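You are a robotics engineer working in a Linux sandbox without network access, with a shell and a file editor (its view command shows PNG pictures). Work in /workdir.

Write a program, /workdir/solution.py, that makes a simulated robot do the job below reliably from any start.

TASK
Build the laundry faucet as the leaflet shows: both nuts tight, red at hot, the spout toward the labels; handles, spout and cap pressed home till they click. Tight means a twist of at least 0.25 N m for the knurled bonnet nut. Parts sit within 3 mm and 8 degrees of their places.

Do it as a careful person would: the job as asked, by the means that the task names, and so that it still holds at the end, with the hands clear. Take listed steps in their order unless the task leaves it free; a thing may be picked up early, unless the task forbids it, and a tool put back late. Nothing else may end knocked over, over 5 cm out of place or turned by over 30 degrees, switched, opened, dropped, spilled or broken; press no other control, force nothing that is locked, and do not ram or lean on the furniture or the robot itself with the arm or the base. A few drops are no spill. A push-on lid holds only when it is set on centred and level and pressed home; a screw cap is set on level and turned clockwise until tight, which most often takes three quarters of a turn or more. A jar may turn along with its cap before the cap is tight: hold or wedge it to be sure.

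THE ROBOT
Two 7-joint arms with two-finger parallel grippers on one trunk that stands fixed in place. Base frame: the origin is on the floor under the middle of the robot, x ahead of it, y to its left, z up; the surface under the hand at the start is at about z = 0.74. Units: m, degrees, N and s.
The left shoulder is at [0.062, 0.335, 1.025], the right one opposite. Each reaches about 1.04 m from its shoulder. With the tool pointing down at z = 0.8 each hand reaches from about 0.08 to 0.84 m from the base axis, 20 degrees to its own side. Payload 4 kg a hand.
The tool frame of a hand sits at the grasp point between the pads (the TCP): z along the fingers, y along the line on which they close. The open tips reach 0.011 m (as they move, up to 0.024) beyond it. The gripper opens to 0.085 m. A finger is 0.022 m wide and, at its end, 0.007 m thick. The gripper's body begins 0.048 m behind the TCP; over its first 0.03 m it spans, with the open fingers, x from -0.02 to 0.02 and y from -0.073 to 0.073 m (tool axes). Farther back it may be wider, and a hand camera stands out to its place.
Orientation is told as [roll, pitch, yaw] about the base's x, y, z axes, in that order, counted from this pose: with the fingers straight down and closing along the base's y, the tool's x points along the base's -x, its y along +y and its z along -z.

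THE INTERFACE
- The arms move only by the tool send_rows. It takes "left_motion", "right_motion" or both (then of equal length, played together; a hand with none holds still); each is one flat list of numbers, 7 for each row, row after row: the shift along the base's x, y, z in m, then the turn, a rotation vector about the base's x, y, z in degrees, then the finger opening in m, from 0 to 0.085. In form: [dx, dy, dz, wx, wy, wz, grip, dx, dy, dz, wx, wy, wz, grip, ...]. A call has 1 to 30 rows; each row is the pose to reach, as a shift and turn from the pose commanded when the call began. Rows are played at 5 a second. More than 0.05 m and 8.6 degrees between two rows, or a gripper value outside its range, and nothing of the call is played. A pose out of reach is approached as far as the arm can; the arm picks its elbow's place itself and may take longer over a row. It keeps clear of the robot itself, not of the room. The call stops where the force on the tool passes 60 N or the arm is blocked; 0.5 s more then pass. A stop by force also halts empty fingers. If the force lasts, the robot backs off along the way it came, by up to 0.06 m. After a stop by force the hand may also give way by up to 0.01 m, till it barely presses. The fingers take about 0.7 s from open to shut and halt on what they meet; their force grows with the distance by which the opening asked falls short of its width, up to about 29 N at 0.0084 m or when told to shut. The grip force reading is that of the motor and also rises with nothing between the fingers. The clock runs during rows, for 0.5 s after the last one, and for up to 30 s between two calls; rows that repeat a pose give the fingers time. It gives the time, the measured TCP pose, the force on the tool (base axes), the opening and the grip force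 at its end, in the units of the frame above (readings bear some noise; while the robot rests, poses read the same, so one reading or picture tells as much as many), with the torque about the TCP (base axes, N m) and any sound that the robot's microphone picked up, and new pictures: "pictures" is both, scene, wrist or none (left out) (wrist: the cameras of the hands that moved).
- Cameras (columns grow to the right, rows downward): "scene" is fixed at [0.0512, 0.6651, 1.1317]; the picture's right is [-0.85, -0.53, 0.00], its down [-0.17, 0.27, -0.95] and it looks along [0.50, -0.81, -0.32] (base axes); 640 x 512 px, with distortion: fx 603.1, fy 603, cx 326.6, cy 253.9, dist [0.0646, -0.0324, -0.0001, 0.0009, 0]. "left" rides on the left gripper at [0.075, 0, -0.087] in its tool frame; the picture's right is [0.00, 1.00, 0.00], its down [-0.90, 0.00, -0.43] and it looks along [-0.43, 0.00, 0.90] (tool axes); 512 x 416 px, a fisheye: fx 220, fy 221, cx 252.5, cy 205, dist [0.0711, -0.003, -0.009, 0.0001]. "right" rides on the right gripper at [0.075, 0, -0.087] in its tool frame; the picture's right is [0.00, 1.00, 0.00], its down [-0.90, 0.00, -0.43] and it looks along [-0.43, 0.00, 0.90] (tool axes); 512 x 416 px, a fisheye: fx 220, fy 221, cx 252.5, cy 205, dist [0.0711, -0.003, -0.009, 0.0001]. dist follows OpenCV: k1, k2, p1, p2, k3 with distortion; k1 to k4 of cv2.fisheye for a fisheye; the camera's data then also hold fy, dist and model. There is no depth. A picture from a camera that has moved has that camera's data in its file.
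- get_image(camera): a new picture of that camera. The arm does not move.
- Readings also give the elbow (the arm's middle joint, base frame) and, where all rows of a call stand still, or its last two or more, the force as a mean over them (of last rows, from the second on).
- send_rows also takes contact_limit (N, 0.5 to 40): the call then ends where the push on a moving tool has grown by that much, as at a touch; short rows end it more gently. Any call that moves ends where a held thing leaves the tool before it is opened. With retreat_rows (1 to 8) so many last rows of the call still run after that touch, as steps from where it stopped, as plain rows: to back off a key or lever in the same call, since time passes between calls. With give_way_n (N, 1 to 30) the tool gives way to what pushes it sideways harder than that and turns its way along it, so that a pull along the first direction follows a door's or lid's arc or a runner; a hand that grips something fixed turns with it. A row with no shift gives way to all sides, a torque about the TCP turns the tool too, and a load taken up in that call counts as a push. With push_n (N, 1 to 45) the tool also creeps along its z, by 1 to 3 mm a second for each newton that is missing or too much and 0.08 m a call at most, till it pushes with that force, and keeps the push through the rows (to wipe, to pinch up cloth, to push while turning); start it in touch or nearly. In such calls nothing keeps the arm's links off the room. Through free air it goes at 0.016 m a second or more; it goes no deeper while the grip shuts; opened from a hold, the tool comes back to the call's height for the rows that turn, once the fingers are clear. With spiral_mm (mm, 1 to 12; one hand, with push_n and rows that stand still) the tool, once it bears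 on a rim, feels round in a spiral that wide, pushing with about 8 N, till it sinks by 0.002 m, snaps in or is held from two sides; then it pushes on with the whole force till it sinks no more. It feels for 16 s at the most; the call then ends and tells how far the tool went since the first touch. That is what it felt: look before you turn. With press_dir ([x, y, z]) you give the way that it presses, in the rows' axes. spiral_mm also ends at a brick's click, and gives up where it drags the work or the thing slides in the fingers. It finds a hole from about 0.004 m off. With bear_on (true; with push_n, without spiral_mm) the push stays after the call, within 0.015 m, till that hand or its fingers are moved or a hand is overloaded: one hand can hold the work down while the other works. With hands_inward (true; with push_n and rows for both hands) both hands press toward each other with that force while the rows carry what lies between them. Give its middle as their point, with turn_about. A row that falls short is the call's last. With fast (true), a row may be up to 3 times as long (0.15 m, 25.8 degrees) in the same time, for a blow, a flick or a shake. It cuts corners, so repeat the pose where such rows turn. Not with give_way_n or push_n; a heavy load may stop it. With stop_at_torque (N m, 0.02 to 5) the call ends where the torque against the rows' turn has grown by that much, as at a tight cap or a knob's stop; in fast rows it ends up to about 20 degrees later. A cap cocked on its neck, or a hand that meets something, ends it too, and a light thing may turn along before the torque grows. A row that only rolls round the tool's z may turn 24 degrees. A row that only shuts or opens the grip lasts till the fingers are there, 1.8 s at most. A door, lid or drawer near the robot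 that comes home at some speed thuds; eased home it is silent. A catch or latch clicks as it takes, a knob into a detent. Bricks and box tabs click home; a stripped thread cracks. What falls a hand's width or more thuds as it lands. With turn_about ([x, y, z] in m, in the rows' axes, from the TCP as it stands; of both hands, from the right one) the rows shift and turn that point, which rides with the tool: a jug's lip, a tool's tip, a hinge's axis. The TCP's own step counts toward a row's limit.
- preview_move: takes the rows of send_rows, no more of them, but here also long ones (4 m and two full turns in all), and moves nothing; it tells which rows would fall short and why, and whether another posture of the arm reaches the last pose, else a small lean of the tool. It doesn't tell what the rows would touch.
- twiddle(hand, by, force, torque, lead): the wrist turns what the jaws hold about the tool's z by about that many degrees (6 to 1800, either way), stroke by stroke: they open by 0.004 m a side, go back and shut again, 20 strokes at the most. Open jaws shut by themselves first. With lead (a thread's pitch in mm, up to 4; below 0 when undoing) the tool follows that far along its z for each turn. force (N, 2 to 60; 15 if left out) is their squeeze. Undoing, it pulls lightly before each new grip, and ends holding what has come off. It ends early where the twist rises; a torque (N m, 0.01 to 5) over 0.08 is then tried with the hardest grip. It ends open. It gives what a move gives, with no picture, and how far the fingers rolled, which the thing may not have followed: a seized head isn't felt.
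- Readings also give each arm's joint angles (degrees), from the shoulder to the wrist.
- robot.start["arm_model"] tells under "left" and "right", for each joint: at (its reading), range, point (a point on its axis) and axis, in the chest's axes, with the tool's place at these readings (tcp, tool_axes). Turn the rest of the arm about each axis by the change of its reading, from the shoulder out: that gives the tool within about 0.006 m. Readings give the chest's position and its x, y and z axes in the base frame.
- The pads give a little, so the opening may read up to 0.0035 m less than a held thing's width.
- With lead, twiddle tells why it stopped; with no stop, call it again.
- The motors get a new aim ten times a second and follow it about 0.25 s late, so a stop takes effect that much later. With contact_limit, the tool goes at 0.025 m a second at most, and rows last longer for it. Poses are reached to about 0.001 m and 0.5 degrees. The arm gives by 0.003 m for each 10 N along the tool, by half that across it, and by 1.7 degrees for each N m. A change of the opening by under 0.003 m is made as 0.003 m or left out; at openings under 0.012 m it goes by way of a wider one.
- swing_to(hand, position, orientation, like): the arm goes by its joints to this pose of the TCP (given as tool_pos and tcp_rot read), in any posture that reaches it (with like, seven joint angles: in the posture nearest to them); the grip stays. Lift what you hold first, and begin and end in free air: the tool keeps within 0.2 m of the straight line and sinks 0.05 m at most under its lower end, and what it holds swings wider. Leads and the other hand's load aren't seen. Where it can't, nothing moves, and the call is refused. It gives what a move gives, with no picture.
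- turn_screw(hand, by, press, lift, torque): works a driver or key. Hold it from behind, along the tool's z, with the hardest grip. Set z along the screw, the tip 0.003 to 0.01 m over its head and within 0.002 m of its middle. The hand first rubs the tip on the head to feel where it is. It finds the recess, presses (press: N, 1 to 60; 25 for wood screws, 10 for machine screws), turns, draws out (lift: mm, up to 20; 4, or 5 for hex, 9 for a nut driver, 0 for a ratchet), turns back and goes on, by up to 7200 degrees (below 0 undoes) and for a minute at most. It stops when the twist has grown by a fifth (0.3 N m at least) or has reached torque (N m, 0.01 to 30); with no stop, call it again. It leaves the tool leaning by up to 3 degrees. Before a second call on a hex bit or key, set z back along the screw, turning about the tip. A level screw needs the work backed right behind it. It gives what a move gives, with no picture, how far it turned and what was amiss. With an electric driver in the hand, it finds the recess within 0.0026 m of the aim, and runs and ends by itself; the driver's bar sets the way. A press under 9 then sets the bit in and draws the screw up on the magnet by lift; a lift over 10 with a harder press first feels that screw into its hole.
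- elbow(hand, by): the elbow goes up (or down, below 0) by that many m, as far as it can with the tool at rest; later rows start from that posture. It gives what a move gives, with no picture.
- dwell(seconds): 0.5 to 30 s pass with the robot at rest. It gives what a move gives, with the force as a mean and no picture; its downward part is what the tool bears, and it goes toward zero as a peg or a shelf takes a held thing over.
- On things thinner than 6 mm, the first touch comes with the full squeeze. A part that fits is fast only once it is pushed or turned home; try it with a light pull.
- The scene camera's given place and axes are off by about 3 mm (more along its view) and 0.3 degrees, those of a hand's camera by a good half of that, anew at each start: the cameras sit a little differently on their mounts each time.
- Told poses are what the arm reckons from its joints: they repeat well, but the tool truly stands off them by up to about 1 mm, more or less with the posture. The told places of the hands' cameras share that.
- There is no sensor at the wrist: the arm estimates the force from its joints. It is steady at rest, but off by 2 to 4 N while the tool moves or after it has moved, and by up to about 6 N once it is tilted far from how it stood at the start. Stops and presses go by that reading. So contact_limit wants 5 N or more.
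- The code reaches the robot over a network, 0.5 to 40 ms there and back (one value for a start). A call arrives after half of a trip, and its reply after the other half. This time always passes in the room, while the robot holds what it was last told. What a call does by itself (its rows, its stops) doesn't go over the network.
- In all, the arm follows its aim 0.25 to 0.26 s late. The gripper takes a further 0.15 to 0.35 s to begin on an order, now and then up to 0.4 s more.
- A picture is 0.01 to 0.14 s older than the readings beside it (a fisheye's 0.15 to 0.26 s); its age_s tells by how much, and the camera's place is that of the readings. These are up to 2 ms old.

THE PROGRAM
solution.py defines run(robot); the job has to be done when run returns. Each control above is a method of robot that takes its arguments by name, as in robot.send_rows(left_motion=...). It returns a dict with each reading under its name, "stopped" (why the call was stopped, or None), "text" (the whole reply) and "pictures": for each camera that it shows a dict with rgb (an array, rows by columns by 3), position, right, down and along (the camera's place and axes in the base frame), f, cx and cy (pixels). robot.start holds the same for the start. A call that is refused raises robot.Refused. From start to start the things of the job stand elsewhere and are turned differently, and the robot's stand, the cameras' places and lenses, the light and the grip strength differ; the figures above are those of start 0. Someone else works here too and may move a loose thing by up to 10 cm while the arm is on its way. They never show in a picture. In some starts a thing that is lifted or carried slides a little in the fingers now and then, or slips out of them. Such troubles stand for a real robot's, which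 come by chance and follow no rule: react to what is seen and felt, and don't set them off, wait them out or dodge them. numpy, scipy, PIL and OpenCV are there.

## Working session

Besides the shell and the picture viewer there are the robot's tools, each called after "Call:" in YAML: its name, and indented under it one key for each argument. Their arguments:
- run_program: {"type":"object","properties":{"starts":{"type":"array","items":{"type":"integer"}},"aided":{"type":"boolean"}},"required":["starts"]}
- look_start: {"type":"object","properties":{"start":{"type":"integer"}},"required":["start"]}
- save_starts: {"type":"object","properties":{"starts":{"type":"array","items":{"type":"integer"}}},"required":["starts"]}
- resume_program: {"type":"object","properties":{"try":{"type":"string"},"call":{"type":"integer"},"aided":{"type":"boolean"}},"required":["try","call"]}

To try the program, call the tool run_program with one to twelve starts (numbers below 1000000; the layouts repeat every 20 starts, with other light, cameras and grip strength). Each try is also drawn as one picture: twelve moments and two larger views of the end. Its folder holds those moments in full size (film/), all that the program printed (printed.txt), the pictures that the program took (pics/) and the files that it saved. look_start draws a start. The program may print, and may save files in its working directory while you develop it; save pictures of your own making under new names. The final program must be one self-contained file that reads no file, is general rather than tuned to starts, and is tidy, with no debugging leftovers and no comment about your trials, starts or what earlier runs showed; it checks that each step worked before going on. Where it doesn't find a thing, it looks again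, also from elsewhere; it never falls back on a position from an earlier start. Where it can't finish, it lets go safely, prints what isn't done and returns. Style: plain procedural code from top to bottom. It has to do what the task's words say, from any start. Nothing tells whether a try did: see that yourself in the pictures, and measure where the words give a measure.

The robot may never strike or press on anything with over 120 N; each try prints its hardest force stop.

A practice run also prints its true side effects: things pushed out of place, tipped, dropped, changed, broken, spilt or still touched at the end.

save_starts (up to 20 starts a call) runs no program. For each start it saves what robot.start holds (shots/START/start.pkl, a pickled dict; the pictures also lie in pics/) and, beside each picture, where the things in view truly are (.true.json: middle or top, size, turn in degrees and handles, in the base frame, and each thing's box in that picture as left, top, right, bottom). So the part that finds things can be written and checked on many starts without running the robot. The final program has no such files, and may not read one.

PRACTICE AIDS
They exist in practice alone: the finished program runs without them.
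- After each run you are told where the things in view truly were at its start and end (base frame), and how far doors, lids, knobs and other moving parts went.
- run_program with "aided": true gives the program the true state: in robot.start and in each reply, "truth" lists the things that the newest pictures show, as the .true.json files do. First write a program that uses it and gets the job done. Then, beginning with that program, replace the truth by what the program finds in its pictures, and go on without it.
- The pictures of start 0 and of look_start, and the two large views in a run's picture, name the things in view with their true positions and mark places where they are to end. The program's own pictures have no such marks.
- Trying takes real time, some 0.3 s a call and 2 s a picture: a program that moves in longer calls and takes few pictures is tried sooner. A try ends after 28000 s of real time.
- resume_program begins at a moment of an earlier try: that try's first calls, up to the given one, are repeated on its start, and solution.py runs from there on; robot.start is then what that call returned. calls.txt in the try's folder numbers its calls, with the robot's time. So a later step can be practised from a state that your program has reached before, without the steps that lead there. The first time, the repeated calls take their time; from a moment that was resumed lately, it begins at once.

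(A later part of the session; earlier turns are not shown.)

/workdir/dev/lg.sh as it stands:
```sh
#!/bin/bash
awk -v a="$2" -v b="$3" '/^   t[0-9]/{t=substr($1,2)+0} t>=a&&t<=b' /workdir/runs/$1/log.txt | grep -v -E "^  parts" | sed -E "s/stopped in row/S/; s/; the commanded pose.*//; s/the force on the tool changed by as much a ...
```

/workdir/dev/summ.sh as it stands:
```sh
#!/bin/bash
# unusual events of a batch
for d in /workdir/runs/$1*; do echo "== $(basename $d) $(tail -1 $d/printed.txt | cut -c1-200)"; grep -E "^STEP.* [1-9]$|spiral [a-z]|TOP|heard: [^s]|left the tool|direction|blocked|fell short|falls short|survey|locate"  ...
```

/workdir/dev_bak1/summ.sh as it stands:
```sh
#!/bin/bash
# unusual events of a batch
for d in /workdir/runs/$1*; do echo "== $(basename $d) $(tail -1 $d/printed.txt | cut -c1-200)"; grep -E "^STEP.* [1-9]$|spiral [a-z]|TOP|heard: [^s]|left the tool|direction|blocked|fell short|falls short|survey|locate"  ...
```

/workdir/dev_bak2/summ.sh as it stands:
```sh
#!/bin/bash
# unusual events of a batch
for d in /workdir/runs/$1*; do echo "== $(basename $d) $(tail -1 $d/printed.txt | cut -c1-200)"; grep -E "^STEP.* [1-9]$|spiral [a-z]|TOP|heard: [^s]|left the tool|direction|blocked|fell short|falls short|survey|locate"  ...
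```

Call:
run_program:
  starts: [150,147,158,128,136,109,161,162,171,172,174,177]
  aided: true

```text
start 150: the program ran to its end; ended at 796 s after 426 calls; force stops 0; side effects: none; picture: runs/017_start150/film.png
truly, at the start (base frame, m): faucet body middle [0.403, -0.063, 0.776], turned 16.0 degrees; rubber valve seat middle [0.326, 0.246, 0.748], turned -87.0 degrees; valve cartridge middle [0.391, 0.25, 0.764], turned -87.0 degrees; red index plug middle [0.354, -0.372, 0.752], turned -88.0 degrees; rubber valve seat middle [0.331, 0.161, 0.748], turned -87.0 degrees; valve cartridge middle [0.396, 0.165, 0.764], turned -87.0 degrees; blue index plug middle [0.357, -0.432, 0.752], turned -88.0 degrees; spout collar middle [0.56, -0.373, 0.753], turned -88.0 degrees; breaker float middle [0.49, -0.376, 0.755], turned -88.0 degrees; knurled bonnet nut middle [0.459, 0.253, 0.752], turned -87.0 degrees; faucet handle middle [0.534, 0.257, 0.758], turned -87.0 degrees; knurled bonnet nut middle [0.463, 0.168, 0.752], turned -87.0 degrees; faucet handle middle [0.538, 0.172, 0.758], turned -87.0 degrees; swing spout middle [0.493, -0.506, 0.786], turned -88.0 degrees; breaker cap middle [0.42, -0.394, 0.76], turned -88.0 degrees; teal spout tray middle [0.462, -0.437, 0.757], turned -88.0 degrees
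truly, at the end (base frame, m): faucet body middle [0.403, -0.062, 0.776], turned 16.0 degrees; red index plug middle [0.354, -0.076, 0.857], turned -162.0 degrees; blue index plug middle [0.452, -0.049, 0.857], turned -162.0 degrees; spout collar middle [0.403, -0.062, 0.801], turned -162.0 degrees; breaker float middle [0.403, -0.062, 0.874], turned -154.0 degrees; knurled bonnet nut middle [0.354, -0.076, 0.812], turned -7.0 degrees; faucet handle middle [0.354, -0.076, 0.842], turned 25.0 degrees; knurled bonnet nut middle [0.452, -0.049, 0.812], turned -17.0 degrees; faucet handle middle [0.452, -0.048, 0.842], turned 18.0 degrees; swing spout middle [0.417, -0.123, 0.834], turned 13.0 degrees; breaker cap middle [0.403, -0.062, 0.878], turned -162.0 degrees; teal spout tray middle [0.462, -0.437, 0.757], turned -88.0 degrees; teal valve tray middle [0.433, 0.217, 0.746], turned -87.0 degrees
The faucet is built.

start 147: the program ran to its end; ended at 774 s after 432 calls; force stops 0; side effects: none; picture: runs/017_start147/film.png
truly, at the start (base frame, m): faucet body middle [0.566, -0.029, 0.776], turned -154.0 degrees; rubber valve seat middle [0.434, 0.294, 0.748], turned -89.0 degrees; valve cartridge middle [0.499, 0.295, 0.764], turned -89.0 degrees; red index plug middle [0.453, -0.246, 0.752], turned -93.0 degrees; rubber valve seat middle [0.435, 0.209, 0.748], turned -89.0 degrees; valve cartridge middle [0.5, 0.21, 0.764], turned -89.0 degrees; blue index plug middle [0.45, -0.306, 0.752], turned -93.0 degrees; spout collar middle [0.657, -0.268, 0.753], turned -93.0 degrees; breaker float middle [0.587, -0.264, 0.755], turned -93.0 degrees; knurled bonnet nut middle [0.567, 0.295, 0.752], turned -89.0 degrees; faucet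 handle middle [0.642, 0.296, 0.758], turned -89.0 degrees; knurled bonnet nut middle [0.568, 0.21, 0.752], turned -89.0 degrees; faucet handle middle [0.643, 0.211, 0.758], turned -89.0 degrees; swing spout middle [0.578, -0.394, 0.786], turned -93.0 degrees; breaker cap middle [0.516, -0.275, 0.76], turned -93.0 degrees; teal valve tray middle [0.54, 0.26, 0.746], turned -89.0 degrees
truly, at the end (base frame, m): faucet body middle [0.566, -0.029, 0.776], turned -154.0 degrees; red index plug middle [0.612, -0.007, 0.857], turned -158.0 degrees; blue index plug middle [0.52, -0.051, 0.857], turned 179.0 degrees; spout collar middle [0.566, -0.03, 0.801], turned -158.0 degrees; breaker float middle [0.566, -0.029, 0.874], turned -158.0 degrees; knurled bonnet nut middle [0.612, -0.007, 0.812], turned -11.0 degrees; faucet handle middle [0.611, -0.007, 0.842], turned 26.0 degrees; knurled bonnet nut middle [0.52, -0.051, 0.812], turned 2.0 degrees; faucet handle middle [0.52, -0.051, 0.842], turned 26.0 degrees; swing spout middle [0.54, 0.027, 0.834], turned -155.0 degrees; breaker cap middle [0.566, -0.029, 0.878], turned -158.0 degrees; teal spout tray middle [0.553, -0.322, 0.757], turned -94.0 degrees; teal valve tray middle [0.54, 0.26, 0.746], turned -89.0 degrees; hand towel middle [0.127, -0.682, 0.996], its own corners [[0.308, -0.672, 0.824], [-0.042, -0.677, 0.824], [-0.05, -0.703, 0.852], [0.293, -0.696, 0.852]], 7% lying open
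The faucet is built.

start 158: the program ran to its end; ended at 772 s after 428 calls; force stops 0; side effects: none; picture: runs/017_start158/film.png
truly, at the start (base frame, m): faucet body middle [0.553, -0.066, 0.776], turned 69.0 degrees; rubber valve seat middle [0.501, 0.281, 0.748], turned -94.0 degrees; valve cartridge middle [0.566, 0.276, 0.764], turned -94.0 degrees; red index plug middle [0.479, -0.26, 0.752], turned -90.0 degrees; rubber valve seat middle [0.495, 0.196, 0.748], turned -94.0 degrees; valve cartridge middle [0.56, 0.191, 0.764], turned -94.0 degrees; blue index plug middle [0.479, -0.32, 0.752], turned -90.0 degrees; spout collar middle [0.684, -0.271, 0.753], turned -90.0 degrees; breaker float middle [0.614, -0.271, 0.755], turned -90.0 degrees; knurled bonnet nut middle [0.634, 0.271, 0.752], turned -94.0 degrees; faucet handle middle [0.709, 0.265, 0.758], turned -94.0 degrees; knurled bonnet nut middle [0.627, 0.186, 0.752], turned -94.0 degrees; faucet handle middle [0.702, 0.181, 0.758], turned -94.0 degrees; swing spout middle [0.611, -0.401, 0.786], turned -90.0 degrees; breaker cap middle [0.544, -0.285, 0.76], turned -90.0 degrees; teal spout tray middle [0.584, -0.331, 0.757], turned -90.0 degrees
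truly, at the end (base frame, m): faucet body middle [0.553, -0.066, 0.776], turned 70.0 degrees; red index plug middle [0.536, -0.114, 0.857], turned -111.0 degrees; blue index plug middle [0.57, -0.019, 0.857], turned -122.0 degrees; spout collar middle [0.553, -0.066, 0.801], turned -111.0 degrees; knurled bonnet nut middle [0.535, -0.114, 0.812], turned -146.0 degrees; faucet handle middle [0.57, -0.019, 0.842], turned -115.0 degrees; knurled bonnet nut middle [0.571, -0.019, 0.812], turned -140.0 degrees; faucet handle middle [0.535, -0.114, 0.842], turned -115.0 degrees; swing spout middle [0.611, -0.087, 0.834], turned 70.0 degrees; breaker cap middle [0.553, -0.066, 0.878], turned -111.0 degrees; teal spout tray middle [0.582, -0.33, 0.757], turned -91.0 degrees; teal valve tray middle [0.603, 0.238, 0.746], turned -94.0 degrees
The faucet is built.

start 128: the program ran to its end; ended at 878 s after 480 calls; force stops 0; side effects: none; picture: runs/017_start128/film.png
truly, at the start (base frame, m): faucet body middle [0.615, 0.089, 0.776], turned -158.0 degrees; rubber valve seat middle [0.498, 0.446, 0.748], turned -93.0 degrees; valve cartridge middle [0.563, 0.443, 0.764], turned -93.0 degrees; red index plug middle [0.474, -0.181, 0.752], turned -87.0 degrees; rubber valve seat middle [0.494, 0.361, 0.748], turned -93.0 degrees; valve cartridge middle [0.558, 0.358, 0.764], turned -93.0 degrees; blue index plug middle [0.477, -0.241, 0.752], turned -87.0 degrees; spout collar middle [0.68, -0.182, 0.753], turned -87.0 degrees; breaker float middle [0.61, -0.185, 0.755], turned -87.0 degrees; knurled bonnet nut middle [0.631, 0.439, 0.752], turned -93.0 degrees; faucet handle middle [0.706, 0.435, 0.758], turned -93.0 degrees; knurled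 bonnet nut middle [0.626, 0.354, 0.752], turned -93.0 degrees; faucet handle middle [0.701, 0.35, 0.758], turned -93.0 degrees; swing spout middle [0.613, -0.315, 0.786], turned -87.0 degrees; breaker cap middle [0.54, -0.203, 0.76], turned -87.0 degrees; teal spout tray middle [0.582, -0.247, 0.757], turned -87.0 degrees
truly, at the end (base frame, m): faucet body middle [0.583, 0.065, 0.776], turned -158.0 degrees; red index plug middle [0.63, 0.083, 0.857], turned -155.0 degrees; blue index plug middle [0.536, 0.045, 0.857], turned -151.0 degrees; spout collar middle [0.583, 0.064, 0.801], turned -155.0 degrees; breaker float middle [0.583, 0.064, 0.874], turned -156.0 degrees; knurled bonnet nut middle [0.536, 0.045, 0.812], turned -10.0 degrees; faucet handle middle [0.536, 0.045, 0.842], turned 19.0 degrees; knurled bonnet nut middle [0.63, 0.084, 0.812], turned -12.0 degrees; faucet handle middle [0.63, 0.084, 0.842], turned 19.0 degrees; swing spout middle [0.56, 0.122, 0.834], turned -159.0 degrees; breaker cap middle [0.583, 0.065, 0.878], turned -156.0 degrees; hand towel middle [0.177, -0.582, 0.996], its own corners [[0.358, -0.572, 0.824], [0.008, -0.577, 0.824], [0.0, -0.603, 0.852], [0.343, -0.596, 0.852]], 7% lying open; teal spout tray middle [0.582, -0.247, 0.757], turned -88.0 degrees; teal valve tray middle [0.601, 0.405, 0.746], turned -93.0 degrees
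The faucet is built.

start 136: the program ran to its end; ended at 803 s after 458 calls; force stops 0; side effects: none; picture: runs/017_start136/film.png
truly, at the start (base frame, m): faucet body middle [0.623, -0.052, 0.776], turned -97.0 degrees; rubber valve seat middle [0.465, 0.315, 0.748], turned -95.0 degrees; valve cartridge middle [0.53, 0.309, 0.764], turned -95.0 degrees; red index plug middle [0.438, -0.293, 0.752], turned -87.0 degrees; rubber valve seat middle [0.457, 0.231, 0.748], turned -95.0 degrees; valve cartridge middle [0.522, 0.225, 0.764], turned -95.0 degrees; blue index plug middle [0.441, -0.353, 0.752], turned -87.0 degrees; spout collar middle [0.643, -0.293, 0.753], turned -87.0 degrees; breaker float middle [0.573, -0.296, 0.755], turned -87.0 degrees; knurled bonnet nut middle [0.598, 0.303, 0.752], turned -95.0 degrees; faucet handle middle [0.672, 0.296, 0.758], turned -95.0 degrees; knurled bonnet nut middle [0.59, 0.218, 0.752], turned -95.0 degrees; faucet handle middle [0.665, 0.211, 0.758], turned -95.0 degrees; swing spout middle [0.578, -0.426, 0.786], turned -87.0 degrees; breaker cap middle [0.504, -0.315, 0.76], turned -87.0 degrees; teal spout tray middle [0.546, -0.358, 0.757], turned -87.0 degrees
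truly, at the end (base frame, m): faucet body middle [0.6, -0.035, 0.776], turned -93.0 degrees; red index plug middle [0.603, 0.016, 0.857], turned -90.0 degrees; blue index plug middle [0.598, -0.086, 0.857], turned -90.0 degrees; spout collar middle [0.601, -0.035, 0.801], turned -90.0 degrees; knurled bonnet nut middle [0.603, 0.016, 0.812], turned -120.0 degrees; faucet handle middle [0.598, -0.086, 0.842], turned -98.0 degrees; knurled bonnet nut middle [0.598, -0.086, 0.812], turned -134.0 degrees; faucet handle middle [0.603, 0.016, 0.842], turned -98.0 degrees; swing spout middle [0.538, -0.032, 0.834], turned -93.0 degrees; breaker cap middle [0.6, -0.035, 0.878], turned -90.0 degrees; teal spout tray middle [0.547, -0.358, 0.757], turned -87.0 degrees; teal valve tray middle [0.567, 0.271, 0.746], turned -95.0 degrees
The faucet is built.

start 109: the program ran to its end; ended at 785 s after 426 calls; force stops 0; side effects: none; picture: runs/017_start109/film.png
truly, at the start (base frame, m): faucet body middle [0.461, 0.01, 0.776], turned -9.0 degrees; rubber valve seat middle [0.388, 0.316, 0.748], turned -87.0 degrees; valve cartridge middle [0.453, 0.32, 0.764], turned -87.0 degrees; red index plug middle [0.386, -0.224, 0.752], turned -86.0 degrees; rubber valve seat middle [0.393, 0.231, 0.748], turned -87.0 degrees; valve cartridge middle [0.458, 0.235, 0.764], turned -87.0 degrees; blue index plug middle [0.39, -0.283, 0.752], turned -86.0 degrees; spout collar middle [0.591, -0.22, 0.753], turned -86.0 degrees; breaker float middle [0.521, -0.225, 0.755], turned -86.0 degrees; knurled bonnet nut middle [0.521, 0.323, 0.752], turned -87.0 degrees; faucet handle middle [0.596, 0.327, 0.758], turned -87.0 degrees; knurled bonnet nut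 middle [0.525, 0.238, 0.752], turned -87.0 degrees; faucet handle middle [0.6, 0.243, 0.758], turned -87.0 degrees; swing spout middle [0.527, -0.355, 0.786], turned -86.0 degrees; breaker cap middle [0.452, -0.244, 0.76], turned -86.0 degrees; teal valve tray middle [0.495, 0.287, 0.746], turned -87.0 degrees
truly, at the end (base frame, m): faucet body middle [0.461, 0.01, 0.776], turned -9.0 degrees; red index plug middle [0.41, 0.017, 0.857], turned -173.0 degrees; blue index plug middle [0.511, 0.003, 0.857], turned 175.0 degrees; spout collar middle [0.461, 0.011, 0.801], turned 175.0 degrees; breaker float middle [0.461, 0.011, 0.874], turned 176.0 degrees; knurled bonnet nut middle [0.411, 0.018, 0.812], turned -28.0 degrees; faucet handle middle [0.511, 0.003, 0.842], turned -5.0 degrees; knurled bonnet nut middle [0.511, 0.003, 0.812], turned -27.0 degrees; faucet handle middle [0.41, 0.018, 0.842], turned -5.0 degrees; swing spout middle [0.45, -0.051, 0.834], turned -10.0 degrees; breaker cap middle [0.461, 0.01, 0.878], turned 176.0 degrees; teal spout tray middle [0.495, -0.287, 0.757], turned -86.0 degrees; teal valve tray middle [0.495, 0.287, 0.746], turned -87.0 degrees; hand towel middle [0.077, -0.632, 0.996], its own corners [[0.258, -0.622, 0.824], [-0.092, -0.627, 0.824], [-0.1, -0.653, 0.852], [0.243, -0.646, 0.852]], 7% lying open
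The faucet is built.

start 161: the program ran to its end; ended at 791 s after 436 calls; force stops 0; side effects: none; picture: runs/017_start161/film.png
truly, at the start (base frame, m): faucet body middle [0.424, -0.089, 0.776], turned 1.0 degrees; rubber valve seat middle [0.357, 0.219, 0.748], turned -91.0 degrees; valve cartridge middle [0.422, 0.218, 0.764], turned -91.0 degrees; red index plug middle [0.358, -0.311, 0.752], turned -101.0 degrees; rubber valve seat middle [0.355, 0.134, 0.748], turned -91.0 degrees; valve cartridge middle [0.42, 0.133, 0.764], turned -91.0 degrees; blue index plug middle [0.347, -0.37, 0.752], turned -101.0 degrees; spout collar middle [0.558, -0.359, 0.753], turned -101.0 degrees; breaker float middle [0.489, -0.346, 0.755], turned -101.0 degrees; knurled bonnet nut middle [0.49, 0.216, 0.752], turned -91.0 degrees; faucet handle middle [0.565, 0.215, 0.758], turned -91.0 degrees; knurled bonnet nut middle [0.488, 0.131, 0.752], turned -91.0 degrees; faucet handle middle [0.563, 0.13, 0.758], turned -91.0 degrees; swing spout middle [0.463, -0.473, 0.786], turned -101.0 degrees; breaker cap middle [0.417, -0.347, 0.76], turned -101.0 degrees; teal spout tray middle [0.448, -0.399, 0.757], turned -101.0 degrees
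truly, at the end (base frame, m): faucet body middle [0.424, -0.088, 0.776], turned 1.0 degrees; red index plug middle [0.373, -0.089, 0.857], turned 170.0 degrees; blue index plug middle [0.475, -0.087, 0.857], turned 170.0 degrees; spout collar middle [0.424, -0.088, 0.801], turned 169.0 degrees; breaker float middle [0.424, -0.088, 0.874], turned 168.0 degrees; knurled bonnet nut middle [0.374, -0.089, 0.812], turned -28.0 degrees; faucet handle middle [0.373, -0.089, 0.842], turned -1.0 degrees; knurled bonnet nut middle [0.475, -0.088, 0.812], turned -19.0 degrees; faucet handle middle [0.475, -0.087, 0.842], turned 0.0 degrees; swing spout middle [0.425, -0.15, 0.834], turned 0.0 degrees; breaker cap middle [0.424, -0.088, 0.878], turned 170.0 degrees; teal spout tray middle [0.447, -0.399, 0.757], turned -101.0 degrees; teal valve tray middle [0.461, 0.182, 0.746], turned -91.0 degrees; faucet leaflet middle [0.766, -0.189, 0.873], turned -90.0 degrees
The faucet is built.

start 162: the program ran to its end; ended at 769 s after 425 calls; force stops 0; side effects: none; picture: runs/017_start162/film.png
truly, at the start (base frame, m): faucet body middle [0.593, 0.005, 0.776], turned 88.0 degrees; rubber valve seat middle [0.439, 0.35, 0.748], turned -94.0 degrees; valve cartridge middle [0.504, 0.346, 0.764], turned -94.0 degrees; red index plug middle [0.462, -0.179, 0.752], turned -95.0 degrees; rubber valve seat middle [0.434, 0.265, 0.748], turned -94.0 degrees; valve cartridge middle [0.499, 0.261, 0.764], turned -94.0 degrees; blue index plug middle [0.457, -0.239, 0.752], turned -95.0 degrees; spout collar middle [0.665, -0.206, 0.753], turned -95.0 degrees; breaker float middle [0.595, -0.2, 0.755], turned -95.0 degrees; knurled bonnet nut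 middle [0.572, 0.341, 0.752], turned -94.0 degrees; faucet handle middle [0.647, 0.337, 0.758], turned -94.0 degrees; knurled bonnet nut middle [0.567, 0.256, 0.752], turned -94.0 degrees; faucet handle middle [0.642, 0.252, 0.758], turned -94.0 degrees; swing spout middle [0.583, -0.33, 0.786], turned -95.0 degrees; breaker cap middle [0.524, -0.209, 0.76], turned -95.0 degrees; teal spout tray middle [0.561, -0.258, 0.757], turned -95.0 degrees
truly, at the end (base frame, m): faucet body middle [0.593, 0.005, 0.776], turned 88.0 degrees; red index plug middle [0.592, -0.046, 0.857], turned -97.0 degrees; blue index plug middle [0.595, 0.056, 0.857], turned -97.0 degrees; spout collar middle [0.593, 0.004, 0.801], turned -97.0 degrees; knurled bonnet nut middle [0.594, 0.055, 0.812], turned -113.0 degrees; faucet handle middle [0.592, -0.046, 0.842], turned -96.0 degrees; knurled bonnet nut middle [0.591, -0.046, 0.812], turned -132.0 degrees; faucet handle middle [0.595, 0.056, 0.842], turned -96.0 degrees; swing spout middle [0.655, 0.003, 0.834], turned 88.0 degrees; breaker cap middle [0.593, 0.005, 0.878], turned -98.0 degrees; teal valve tray middle [0.542, 0.308, 0.746], turned -94.0 degrees; teal spout tray middle [0.559, -0.257, 0.757], turned -95.0 degrees; hand towel middle [0.127, -0.632, 0.996], its own corners [[0.308, -0.622, 0.824], [-0.042, -0.627, 0.824], [-0.05, -0.653, 0.852], [0.293, -0.646, 0.852]], 7% lying open
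The faucet is built.

start 171: the program ran to its end; ended at 807 s after 427 calls; force stops 0; side effects: none; picture: runs/017_start171/film.png
truly, at the start (base frame, m): faucet body middle [0.561, -0.035, 0.776], turned -17.0 degrees; rubber valve seat middle [0.507, 0.313, 0.748], turned -92.0 degrees; valve cartridge middle [0.572, 0.311, 0.764], turned -92.0 degrees; red index plug middle [0.496, -0.254, 0.752], turned -82.0 degrees; rubber valve seat middle [0.504, 0.228, 0.748], turned -92.0 degrees; valve cartridge middle [0.569, 0.226, 0.764], turned -92.0 degrees; blue index plug middle [0.504, -0.313, 0.752], turned -82.0 degrees; spout collar middle [0.7, -0.236, 0.753], turned -82.0 degrees; breaker float middle [0.631, -0.246, 0.755], turned -82.0 degrees; knurled bonnet nut middle [0.64, 0.309, 0.752], turned -92.0 degrees; faucet handle middle [0.715, 0.307, 0.758], turned -92.0 degrees; knurled bonnet nut middle [0.637, 0.224, 0.752], turned -92.0 degrees; faucet handle middle [0.712, 0.222, 0.758], turned -92.0 degrees; swing spout middle [0.646, -0.375, 0.786], turned -82.0 degrees; breaker cap middle [0.563, -0.27, 0.76], turned -82.0 degrees; teal valve tray middle [0.611, 0.275, 0.746], turned -92.0 degrees
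truly, at the end (base frame, m): faucet body middle [0.56, -0.035, 0.776], turned -17.0 degrees; red index plug middle [0.511, -0.02, 0.857], turned 172.0 degrees; blue index plug middle [0.609, -0.049, 0.857], turned 171.0 degrees; spout collar middle [0.56, -0.035, 0.801], turned 171.0 degrees; breaker float middle [0.56, -0.034, 0.874], turned 171.0 degrees; knurled bonnet nut middle [0.512, -0.02, 0.812], turned -40.0 degrees; faucet handle middle [0.609, -0.049, 0.842], turned -19.0 degrees; knurled bonnet nut middle [0.609, -0.05, 0.812], turned -42.0 degrees; faucet handle middle [0.511, -0.02, 0.842], turned -19.0 degrees; swing spout middle [0.542, -0.094, 0.834], turned -17.0 degrees; breaker cap middle [0.56, -0.035, 0.878], turned 171.0 degrees; teal spout tray middle [0.609, -0.309, 0.757], turned -82.0 degrees; teal valve tray middle [0.611, 0.275, 0.746], turned -92.0 degrees
The faucet is built.

start 172: the program ran to its end; ended at 868 s after 478 calls; force stops 0; side effects: none; picture: runs/017_start172/film.png
truly, at the start (base frame, m): faucet body middle [0.58, 0.052, 0.776], turned 177.0 degrees; rubber valve seat middle [0.481, 0.381, 0.748], turned -89.0 degrees; valve cartridge middle [0.546, 0.382, 0.764], turned -89.0 degrees; red index plug middle [0.497, -0.17, 0.752], turned -93.0 degrees; rubber valve seat middle [0.482, 0.296, 0.748], turned -89.0 degrees; valve cartridge middle [0.547, 0.297, 0.764], turned -89.0 degrees; blue index plug middle [0.494, -0.229, 0.752], turned -93.0 degrees; spout collar middle [0.701, -0.189, 0.753], turned -93.0 degrees; breaker float middle [0.631, -0.186, 0.755], turned -93.0 degrees; knurled bonnet nut middle [0.614, 0.383, 0.752], turned -89.0 degrees; faucet handle middle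 [0.689, 0.383, 0.758], turned -89.0 degrees; knurled bonnet nut middle [0.615, 0.298, 0.752], turned -89.0 degrees; faucet handle middle [0.69, 0.298, 0.758], turned -89.0 degrees; swing spout middle [0.624, -0.315, 0.786], turned -93.0 degrees; breaker cap middle [0.561, -0.197, 0.76], turned -93.0 degrees; teal valve tray middle [0.587, 0.347, 0.746], turned -89.0 degrees
truly, at the end (base frame, m): faucet body middle [0.573, 0.048, 0.776], turned 177.0 degrees; red index plug middle [0.624, 0.046, 0.857], turned 154.0 degrees; blue index plug middle [0.522, 0.05, 0.857], turned 152.0 degrees; spout collar middle [0.573, 0.048, 0.801], turned 175.0 degrees; breaker float middle [0.573, 0.048, 0.874], turned 165.0 degrees; knurled bonnet nut middle [0.624, 0.046, 0.812], turned -20.0 degrees; faucet handle middle [0.522, 0.05, 0.842], turned -1.0 degrees; knurled bonnet nut middle [0.522, 0.05, 0.812], turned -28.0 degrees; faucet handle middle [0.624, 0.046, 0.842], turned -2.0 degrees; swing spout middle [0.576, 0.11, 0.834], turned 177.0 degrees; breaker cap middle [0.573, 0.048, 0.878], turned 175.0 degrees; teal valve tray middle [0.587, 0.347, 0.746], turned -89.0 degrees; teal spout tray middle [0.597, -0.244, 0.757], turned -93.0 degrees; hand towel middle [0.177, -0.632, 0.996], its own corners [[0.358, -0.622, 0.824], [0.008, -0.627, 0.824], [0.0, -0.653, 0.852], [0.343, -0.647, 0.852]], 7% lying open
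The faucet is built.

start 174: the program ran to its end; ended at 631 s after 321 calls; force stops 0; side effects: none; picture: runs/017_start174/film.png
truly, at the start (base frame, m): faucet body middle [0.521, -0.016, 0.776], turned 104.0 degrees; rubber valve seat middle [0.433, 0.299, 0.748], turned -94.0 degrees; valve cartridge middle [0.498, 0.295, 0.764], turned -94.0 degrees; red index plug middle [0.438, -0.253, 0.752], turned -82.0 degrees; rubber valve seat middle [0.427, 0.215, 0.748], turned -94.0 degrees; valve cartridge middle [0.492, 0.21, 0.764], turned -94.0 degrees; blue index plug middle [0.446, -0.312, 0.752], turned -82.0 degrees; spout collar middle [0.643, -0.234, 0.753], turned -82.0 degrees; breaker float middle [0.573, -0.244, 0.755], turned -82.0 degrees; knurled bonnet nut middle [0.566, 0.29, 0.752], turned -94.0 degrees; faucet handle middle [0.641, 0.285, 0.758], turned -94.0 degrees; knurled bonnet nut middle [0.56, 0.205, 0.752], turned -94.0 degrees; faucet handle middle [0.634, 0.2, 0.758], turned -94.0 degrees; swing spout middle [0.589, -0.373, 0.786], turned -82.0 degrees; breaker cap middle [0.506, -0.268, 0.76], turned -82.0 degrees; teal valve tray middle [0.535, 0.257, 0.746], turned -94.0 degrees
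truly, at the end (base frame, m): faucet body middle [0.522, -0.016, 0.776], turned 104.0 degrees; valve cartridge middle [0.51, 0.034, 0.821], turned -83.0 degrees; red index plug middle [0.438, -0.253, 0.752], turned -82.0 degrees; blue index plug middle [0.446, -0.312, 0.752], turned -82.0 degrees; spout collar middle [0.522, -0.016, 0.801], turned -68.0 degrees; breaker float middle [0.573, -0.244, 0.755], turned -82.0 degrees; knurled bonnet nut middle [0.534, -0.065, 0.812], turned -116.0 degrees; faucet handle middle [0.743, 0.254, 0.759], turned -98.0 degrees; knurled bonnet nut middle [0.51, 0.034, 0.812], turned -113.0 degrees; faucet handle middle [0.534, -0.065, 0.842], turned -80.0 degrees; swing spout middle [0.589, -0.373, 0.786], turned -82.0 degrees; breaker cap middle [0.506, -0.268, 0.76], turned -82.0 degrees; teal spout tray middle [0.552, -0.308, 0.757], turned -82.0 degrees; teal valve tray middle [0.535, 0.257, 0.746], turned -94.0 degrees; hand towel middle [0.127, -0.682, 0.996], its own corners [[0.308, -0.672, 0.824], [-0.042, -0.677, 0.824], [-0.05, -0.703, 0.852], [0.293, -0.696, 0.852]], 7% lying open
Not done: handle (cold), red plug (hot), blue plug (cold), spout (middle), float (middle), cap (middle)

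start 177: the program ran to its end; ended at 789 s after 428 calls; force stops 0; side effects: none; picture: runs/017_start177/film.png
truly, at the start (base frame, m): faucet body middle [0.434, -0.066, 0.776], turned -21.0 degrees; rubber valve seat middle [0.377, 0.265, 0.748], turned -86.0 degrees; valve cartridge middle [0.442, 0.27, 0.764], turned -86.0 degrees; red index plug middle [0.379, -0.301, 0.752], turned -77.0 degrees; rubber valve seat middle [0.383, 0.181, 0.748], turned -86.0 degrees; valve cartridge middle [0.448, 0.185, 0.764], turned -86.0 degrees; blue index plug middle [0.393, -0.36, 0.752], turned -77.0 degrees; spout collar middle [0.582, -0.266, 0.753], turned -77.0 degrees; breaker float middle [0.513, -0.281, 0.755], turned -77.0 degrees; knurled bonnet nut middle [0.51, 0.275, 0.752], turned -86.0 degrees; faucet handle middle [0.584, 0.281, 0.758], turned -86.0 degrees; knurled bonnet nut middle [0.516, 0.191, 0.752], turned -86.0 degrees; faucet handle middle [0.591, 0.196, 0.758], turned -86.0 degrees; swing spout middle [0.54, -0.408, 0.786], turned -77.0 degrees; breaker cap middle [0.448, -0.311, 0.76], turned -77.0 degrees; teal valve tray middle [0.484, 0.238, 0.746], turned -86.0 degrees
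truly, at the end (base frame, m): faucet body middle [0.434, -0.066, 0.776], turned -21.0 degrees; red index plug middle [0.387, -0.047, 0.857], turned 172.0 degrees; blue index plug middle [0.482, -0.083, 0.857], turned 172.0 degrees; spout collar middle [0.434, -0.065, 0.801], turned 172.0 degrees; breaker float middle [0.434, -0.066, 0.874], turned 172.0 degrees; knurled bonnet nut middle [0.482, -0.084, 0.812], turned -39.0 degrees; faucet handle middle [0.482, -0.083, 0.842], turned -15.0 degrees; knurled bonnet nut middle [0.387, -0.048, 0.812], turned -39.0 degrees; faucet handle middle [0.387, -0.047, 0.842], turned -16.0 degrees; swing spout middle [0.412, -0.123, 0.834], turned -21.0 degrees; breaker cap middle [0.434, -0.066, 0.878], turned 172.0 degrees; teal spout tray middle [0.497, -0.346, 0.757], turned -77.0 degrees; teal valve tray middle [0.484, 0.238, 0.746], turned -86.0 degrees
The faucet is built.
```

```bash
cd /workdir; for d in runs/017*; do echo "== $d: $(awk '/STEP spout/{f=1} /STEP float/{exit} f' $d/log.txt | grep -E "^STEP spout|HOOK|askew|direction [-0-9]|  slid|FOOT|left the tool" | sed -E 's/^  above ([0-9.]+) .*askew/askew/; s/ +/ /g' | cut -c1-60 | tr '\n' '|' | cut -c1-900)"; done; dev/summ.sh 017 | cut -c1-500; awk '/STEP handle cold/{f=1} f' runs/017_start174/log.txt | sed -E "s/stopped in row/S/; s/; the commanded pose.*//; s/the force on the tool changed by as much as was asked/TOUCH/; s/\([a-z]+ hand\): //; s/'contact_limit'/CL/; s/  +/ /g" | cut -c1-200 | grep -v "^ t" | head -70
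```

```text
== runs/017_start109: STEP spout middle 0| slide -0.7 0.7|askew -1.0| FOOT spout 0.7936 True| direction -1.5|
== runs/017_start128: STEP spout middle 0| HOOK| slide 0.7 0.68|askew -0.5|STEP spout middle 1| slide 1.4 0.68|askew -0.5| FOOT spout 0.7939 True| direction 0.0|
== runs/017_start136: STEP spout middle 0| HOOK| slide -0.5 0.73|askew 1.5|STEP spout middle 1| slide -0.7 0.67|askew 1.0| FOOT spout 0.7933 True| direction 0.5|
== runs/017_start147: STEP spout middle 0| slide -0.6 0.64|askew -0.5| FOOT spout 0.7938 True| direction 0.0|
== runs/017_start150: STEP spout middle 0| slide 2.4 0.73|askew -1.5| FOOT spout 0.7987 True| direction -2.5|
== runs/017_start158: STEP spout middle 0| slide 2.6 0.69| slid [-1.9 -0.9 2.6] 0.9|askew 4.0| slide 2.3 0.7|askew -0.5| FOOT spout 0.7931 True| direction 1.5|
== runs/017_start161: STEP spout middle 0| slide 0.3 0.71|askew -0.5| FOOT spout 0.7938 True| direction -1.0|
== runs/017_start162: STEP spout middle 0| slide 0.0 0.7|askew 0.0| FOOT spout 0.7936 True| direction 0.0|
== runs/017_start171: STEP spout middle 0| slide -0.7 0.69|askew 0.0| FOOT spout 0.7936 True| direction -0.5|
== runs/017_start172: STEP spout middle 0| slide 2.8 0.73| slid [-1.2 1. 2.8] 1.4|askew -0.5| FOOT spout 0.7957 True| direction 0.0|
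== runs/017_start174: 
== runs/017_start177: STEP spout middle 0| slide -0.5 0.81|askew -1.0| FOOT spout 0.7934 True| direction -1.0|
== 017_start109 The faucet is built.
 locate| seat survey| 2 TOP seat -0.1| 2 TOP seat -0.2| 2 TOP cartridge -0.3| 2 TOP cartridge -0.4| collar survey| 3 handle survey| 2 TOP red plug -0.1| 2 TOP blue plug -0.1| direction -1.5|
== 017_start128 The faucet is built.
 locate| t54.8 [573. 54.2 820.5] LEFT| 3 locate| seat survey| 2 TOP seat -0.5| 2 TOP seat -0.4| FOOT after spiral cartridge 0.8009| 2 TOP cartridge -0.7| FOOT after spiral cartridge 0.8005| TOP cartridge -0.5| TOP cartridge -0.6| collar survey| handle survey| FOOT after spiral handle 0.8285| FOOT after spiral red plug 0.8489| 2 TOP red plug -0.1| FOOT after spiral blue plug 0.8487| 2 TOP blue plug -0.2|STEP spout middle 1| spout survey| direction 0.0| FOOT after spiral float 0.8619| FOOT after s
== 017_start136 The faucet is built.
 2 locate| seat survey| 4 TOP seat -0.2| 2 TOP cartridge -0.5| TOP cartridge -0.3| TOP cartridge -0.4| collar survey| handle survey| FOOT after spiral red plug 0.8493| 2 TOP red plug 0.4| FOOT after spiral blue plug 0.8491| 2 TOP blue plug 0.4|STEP spout middle 1| spout survey| direction 0.5|
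== 017_start147 The faucet is built.
 locate| seat survey| 2 TOP seat 0.5| 2 TOP seat 0.3| TOP cartridge 0.2| TOP cartridge 0.3| TOP cartridge 0.2| TOP cartridge 0.3| collar survey| handle survey| 2 red plug survey| 2 TOP red plug 0.0| 2 TOP blue plug 0.1| direction 0.0|
== 017_start150 The faucet is built.
 locate| seat survey| 2 TOP seat -0.6| 2 TOP seat -0.5| TOP cartridge -0.7| TOP cartridge -0.8| 2 TOP cartridge -0.9| collar survey| handle survey| 2 TOP red plug 0.1| 2 TOP blue plug 0.0| direction -2.5|
== 017_start158 The faucet is built.
 locate| seat survey| 2 TOP seat -0.4| 2 TOP seat -0.3| TOP cartridge -0.6| TOP cartridge -0.7| 2 TOP cartridge -0.6| collar survey| 2 red plug survey| 2 TOP red plug -0.4| 2 TOP blue plug -0.2| direction 1.5|
== 017_start161 The faucet is built.
 4 locate| seat survey| 2 TOP seat -0.0| 2 TOP seat -0.1| 2 TOP cartridge -0.4| TOP cartridge -0.2| TOP cartridge -0.3| collar survey| handle survey| FOOT after spiral red plug 0.8489| 2 TOP red plug -0.2| 2 TOP blue plug -0.2| direction -1.0|STEP float middle 1| float survey|
== 017_start162 The faucet is built.
 locate| seat survey| 2 TOP seat -0.1| TOP seat -0.2| TOP seat -0.1| TOP cartridge -0.2| TOP cartridge -0.3| TOP cartridge -0.6| TOP cartridge -0.5| collar survey| handle survey| 2 red plug survey| 2 TOP red plug -0.2| 2 TOP blue plug -0.2| direction 0.0| FOOT after spiral cap 0.8635|
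== 017_start171 The faucet is built.
 locate| seat survey| 2 TOP seat -0.3| 2 TOP seat -0.2| 2 TOP cartridge -0.5| 2 TOP cartridge -0.6| collar survey| 2 red plug survey| FOOT after spiral red plug 0.8489| 2 TOP red plug -0.5| 2 TOP blue plug -0.4| direction -0.5|
== 017_start172 The faucet is built.
 2 locate| seat survey| 2 TOP seat 0.1| 2 TOP seat 0.3| 3 TOP cartridge 0.1| TOP cartridge -0.0| t207.1 [614.4 382.1 889.8] LEFT|STEP nut hot 1| nut survey| collar survey| handle survey| FOOT after spiral handle 0.8345|STEP handle hot 1| handle survey| 2 red plug survey| 2 TOP red plug -0.2| FOOT after spiral blue plug 0.849| 2 TOP blue plug -0.4| direction 0.0|
== 017_start174 Not done: handle (cold), red plug (hot), blue plug (cold), spout (middle), float (middle), cap (middle)
 locate| seat survey| 2 TOP seat -0.2| TOP seat -0.1| TOP seat -0.2| 3 TOP cartridge -0.2| TOP cartridge -0.3| t180.5 [566.9 290.8 889.2] LEFT|STEP nut hot 1| nut survey| collar survey| handle survey| t557.1 heard: thud|STEP handle hot 1| 17 handle survey|
== 017_start177 The faucet is built.
 4 locate| seat survey| 2 TOP seat 0.3| 2 TOP seat 0.2| TOP cartridge -0.1| TOP cartridge -0.0| TOP cartridge 0.2| TOP cartridge 0.1| collar survey| 3 handle survey| FOOT after spiral red plug 0.8489| 2 TOP red plug -0.2| FOOT after spiral blue plug 0.8492| 2 TOP blue plug -0.4| direction -1.0| FOOT after spiral float 0.8625|
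STEP handle cold 0
 shot 75 handle survey
 parts []
 shot 76 handle survey
 parts []
 shot 77 handle survey
 parts []
 shot 78 handle survey
 parts []
 shot 79 handle survey
 parts []
 shot 80 handle survey
 parts []
 shot 81 handle survey
 parts []
 shot 82 handle survey
 parts []
 shot 83 handle survey
 parts []
 shot 84 handle survey
 parts []
 shot 85 handle survey
 parts []
 shot 86 handle survey
 parts []
 shot 87 handle survey
 parts []
 shot 88 handle survey
 parts []
 shot 89 handle survey
 parts []
 shot 90 handle survey
 parts []
```

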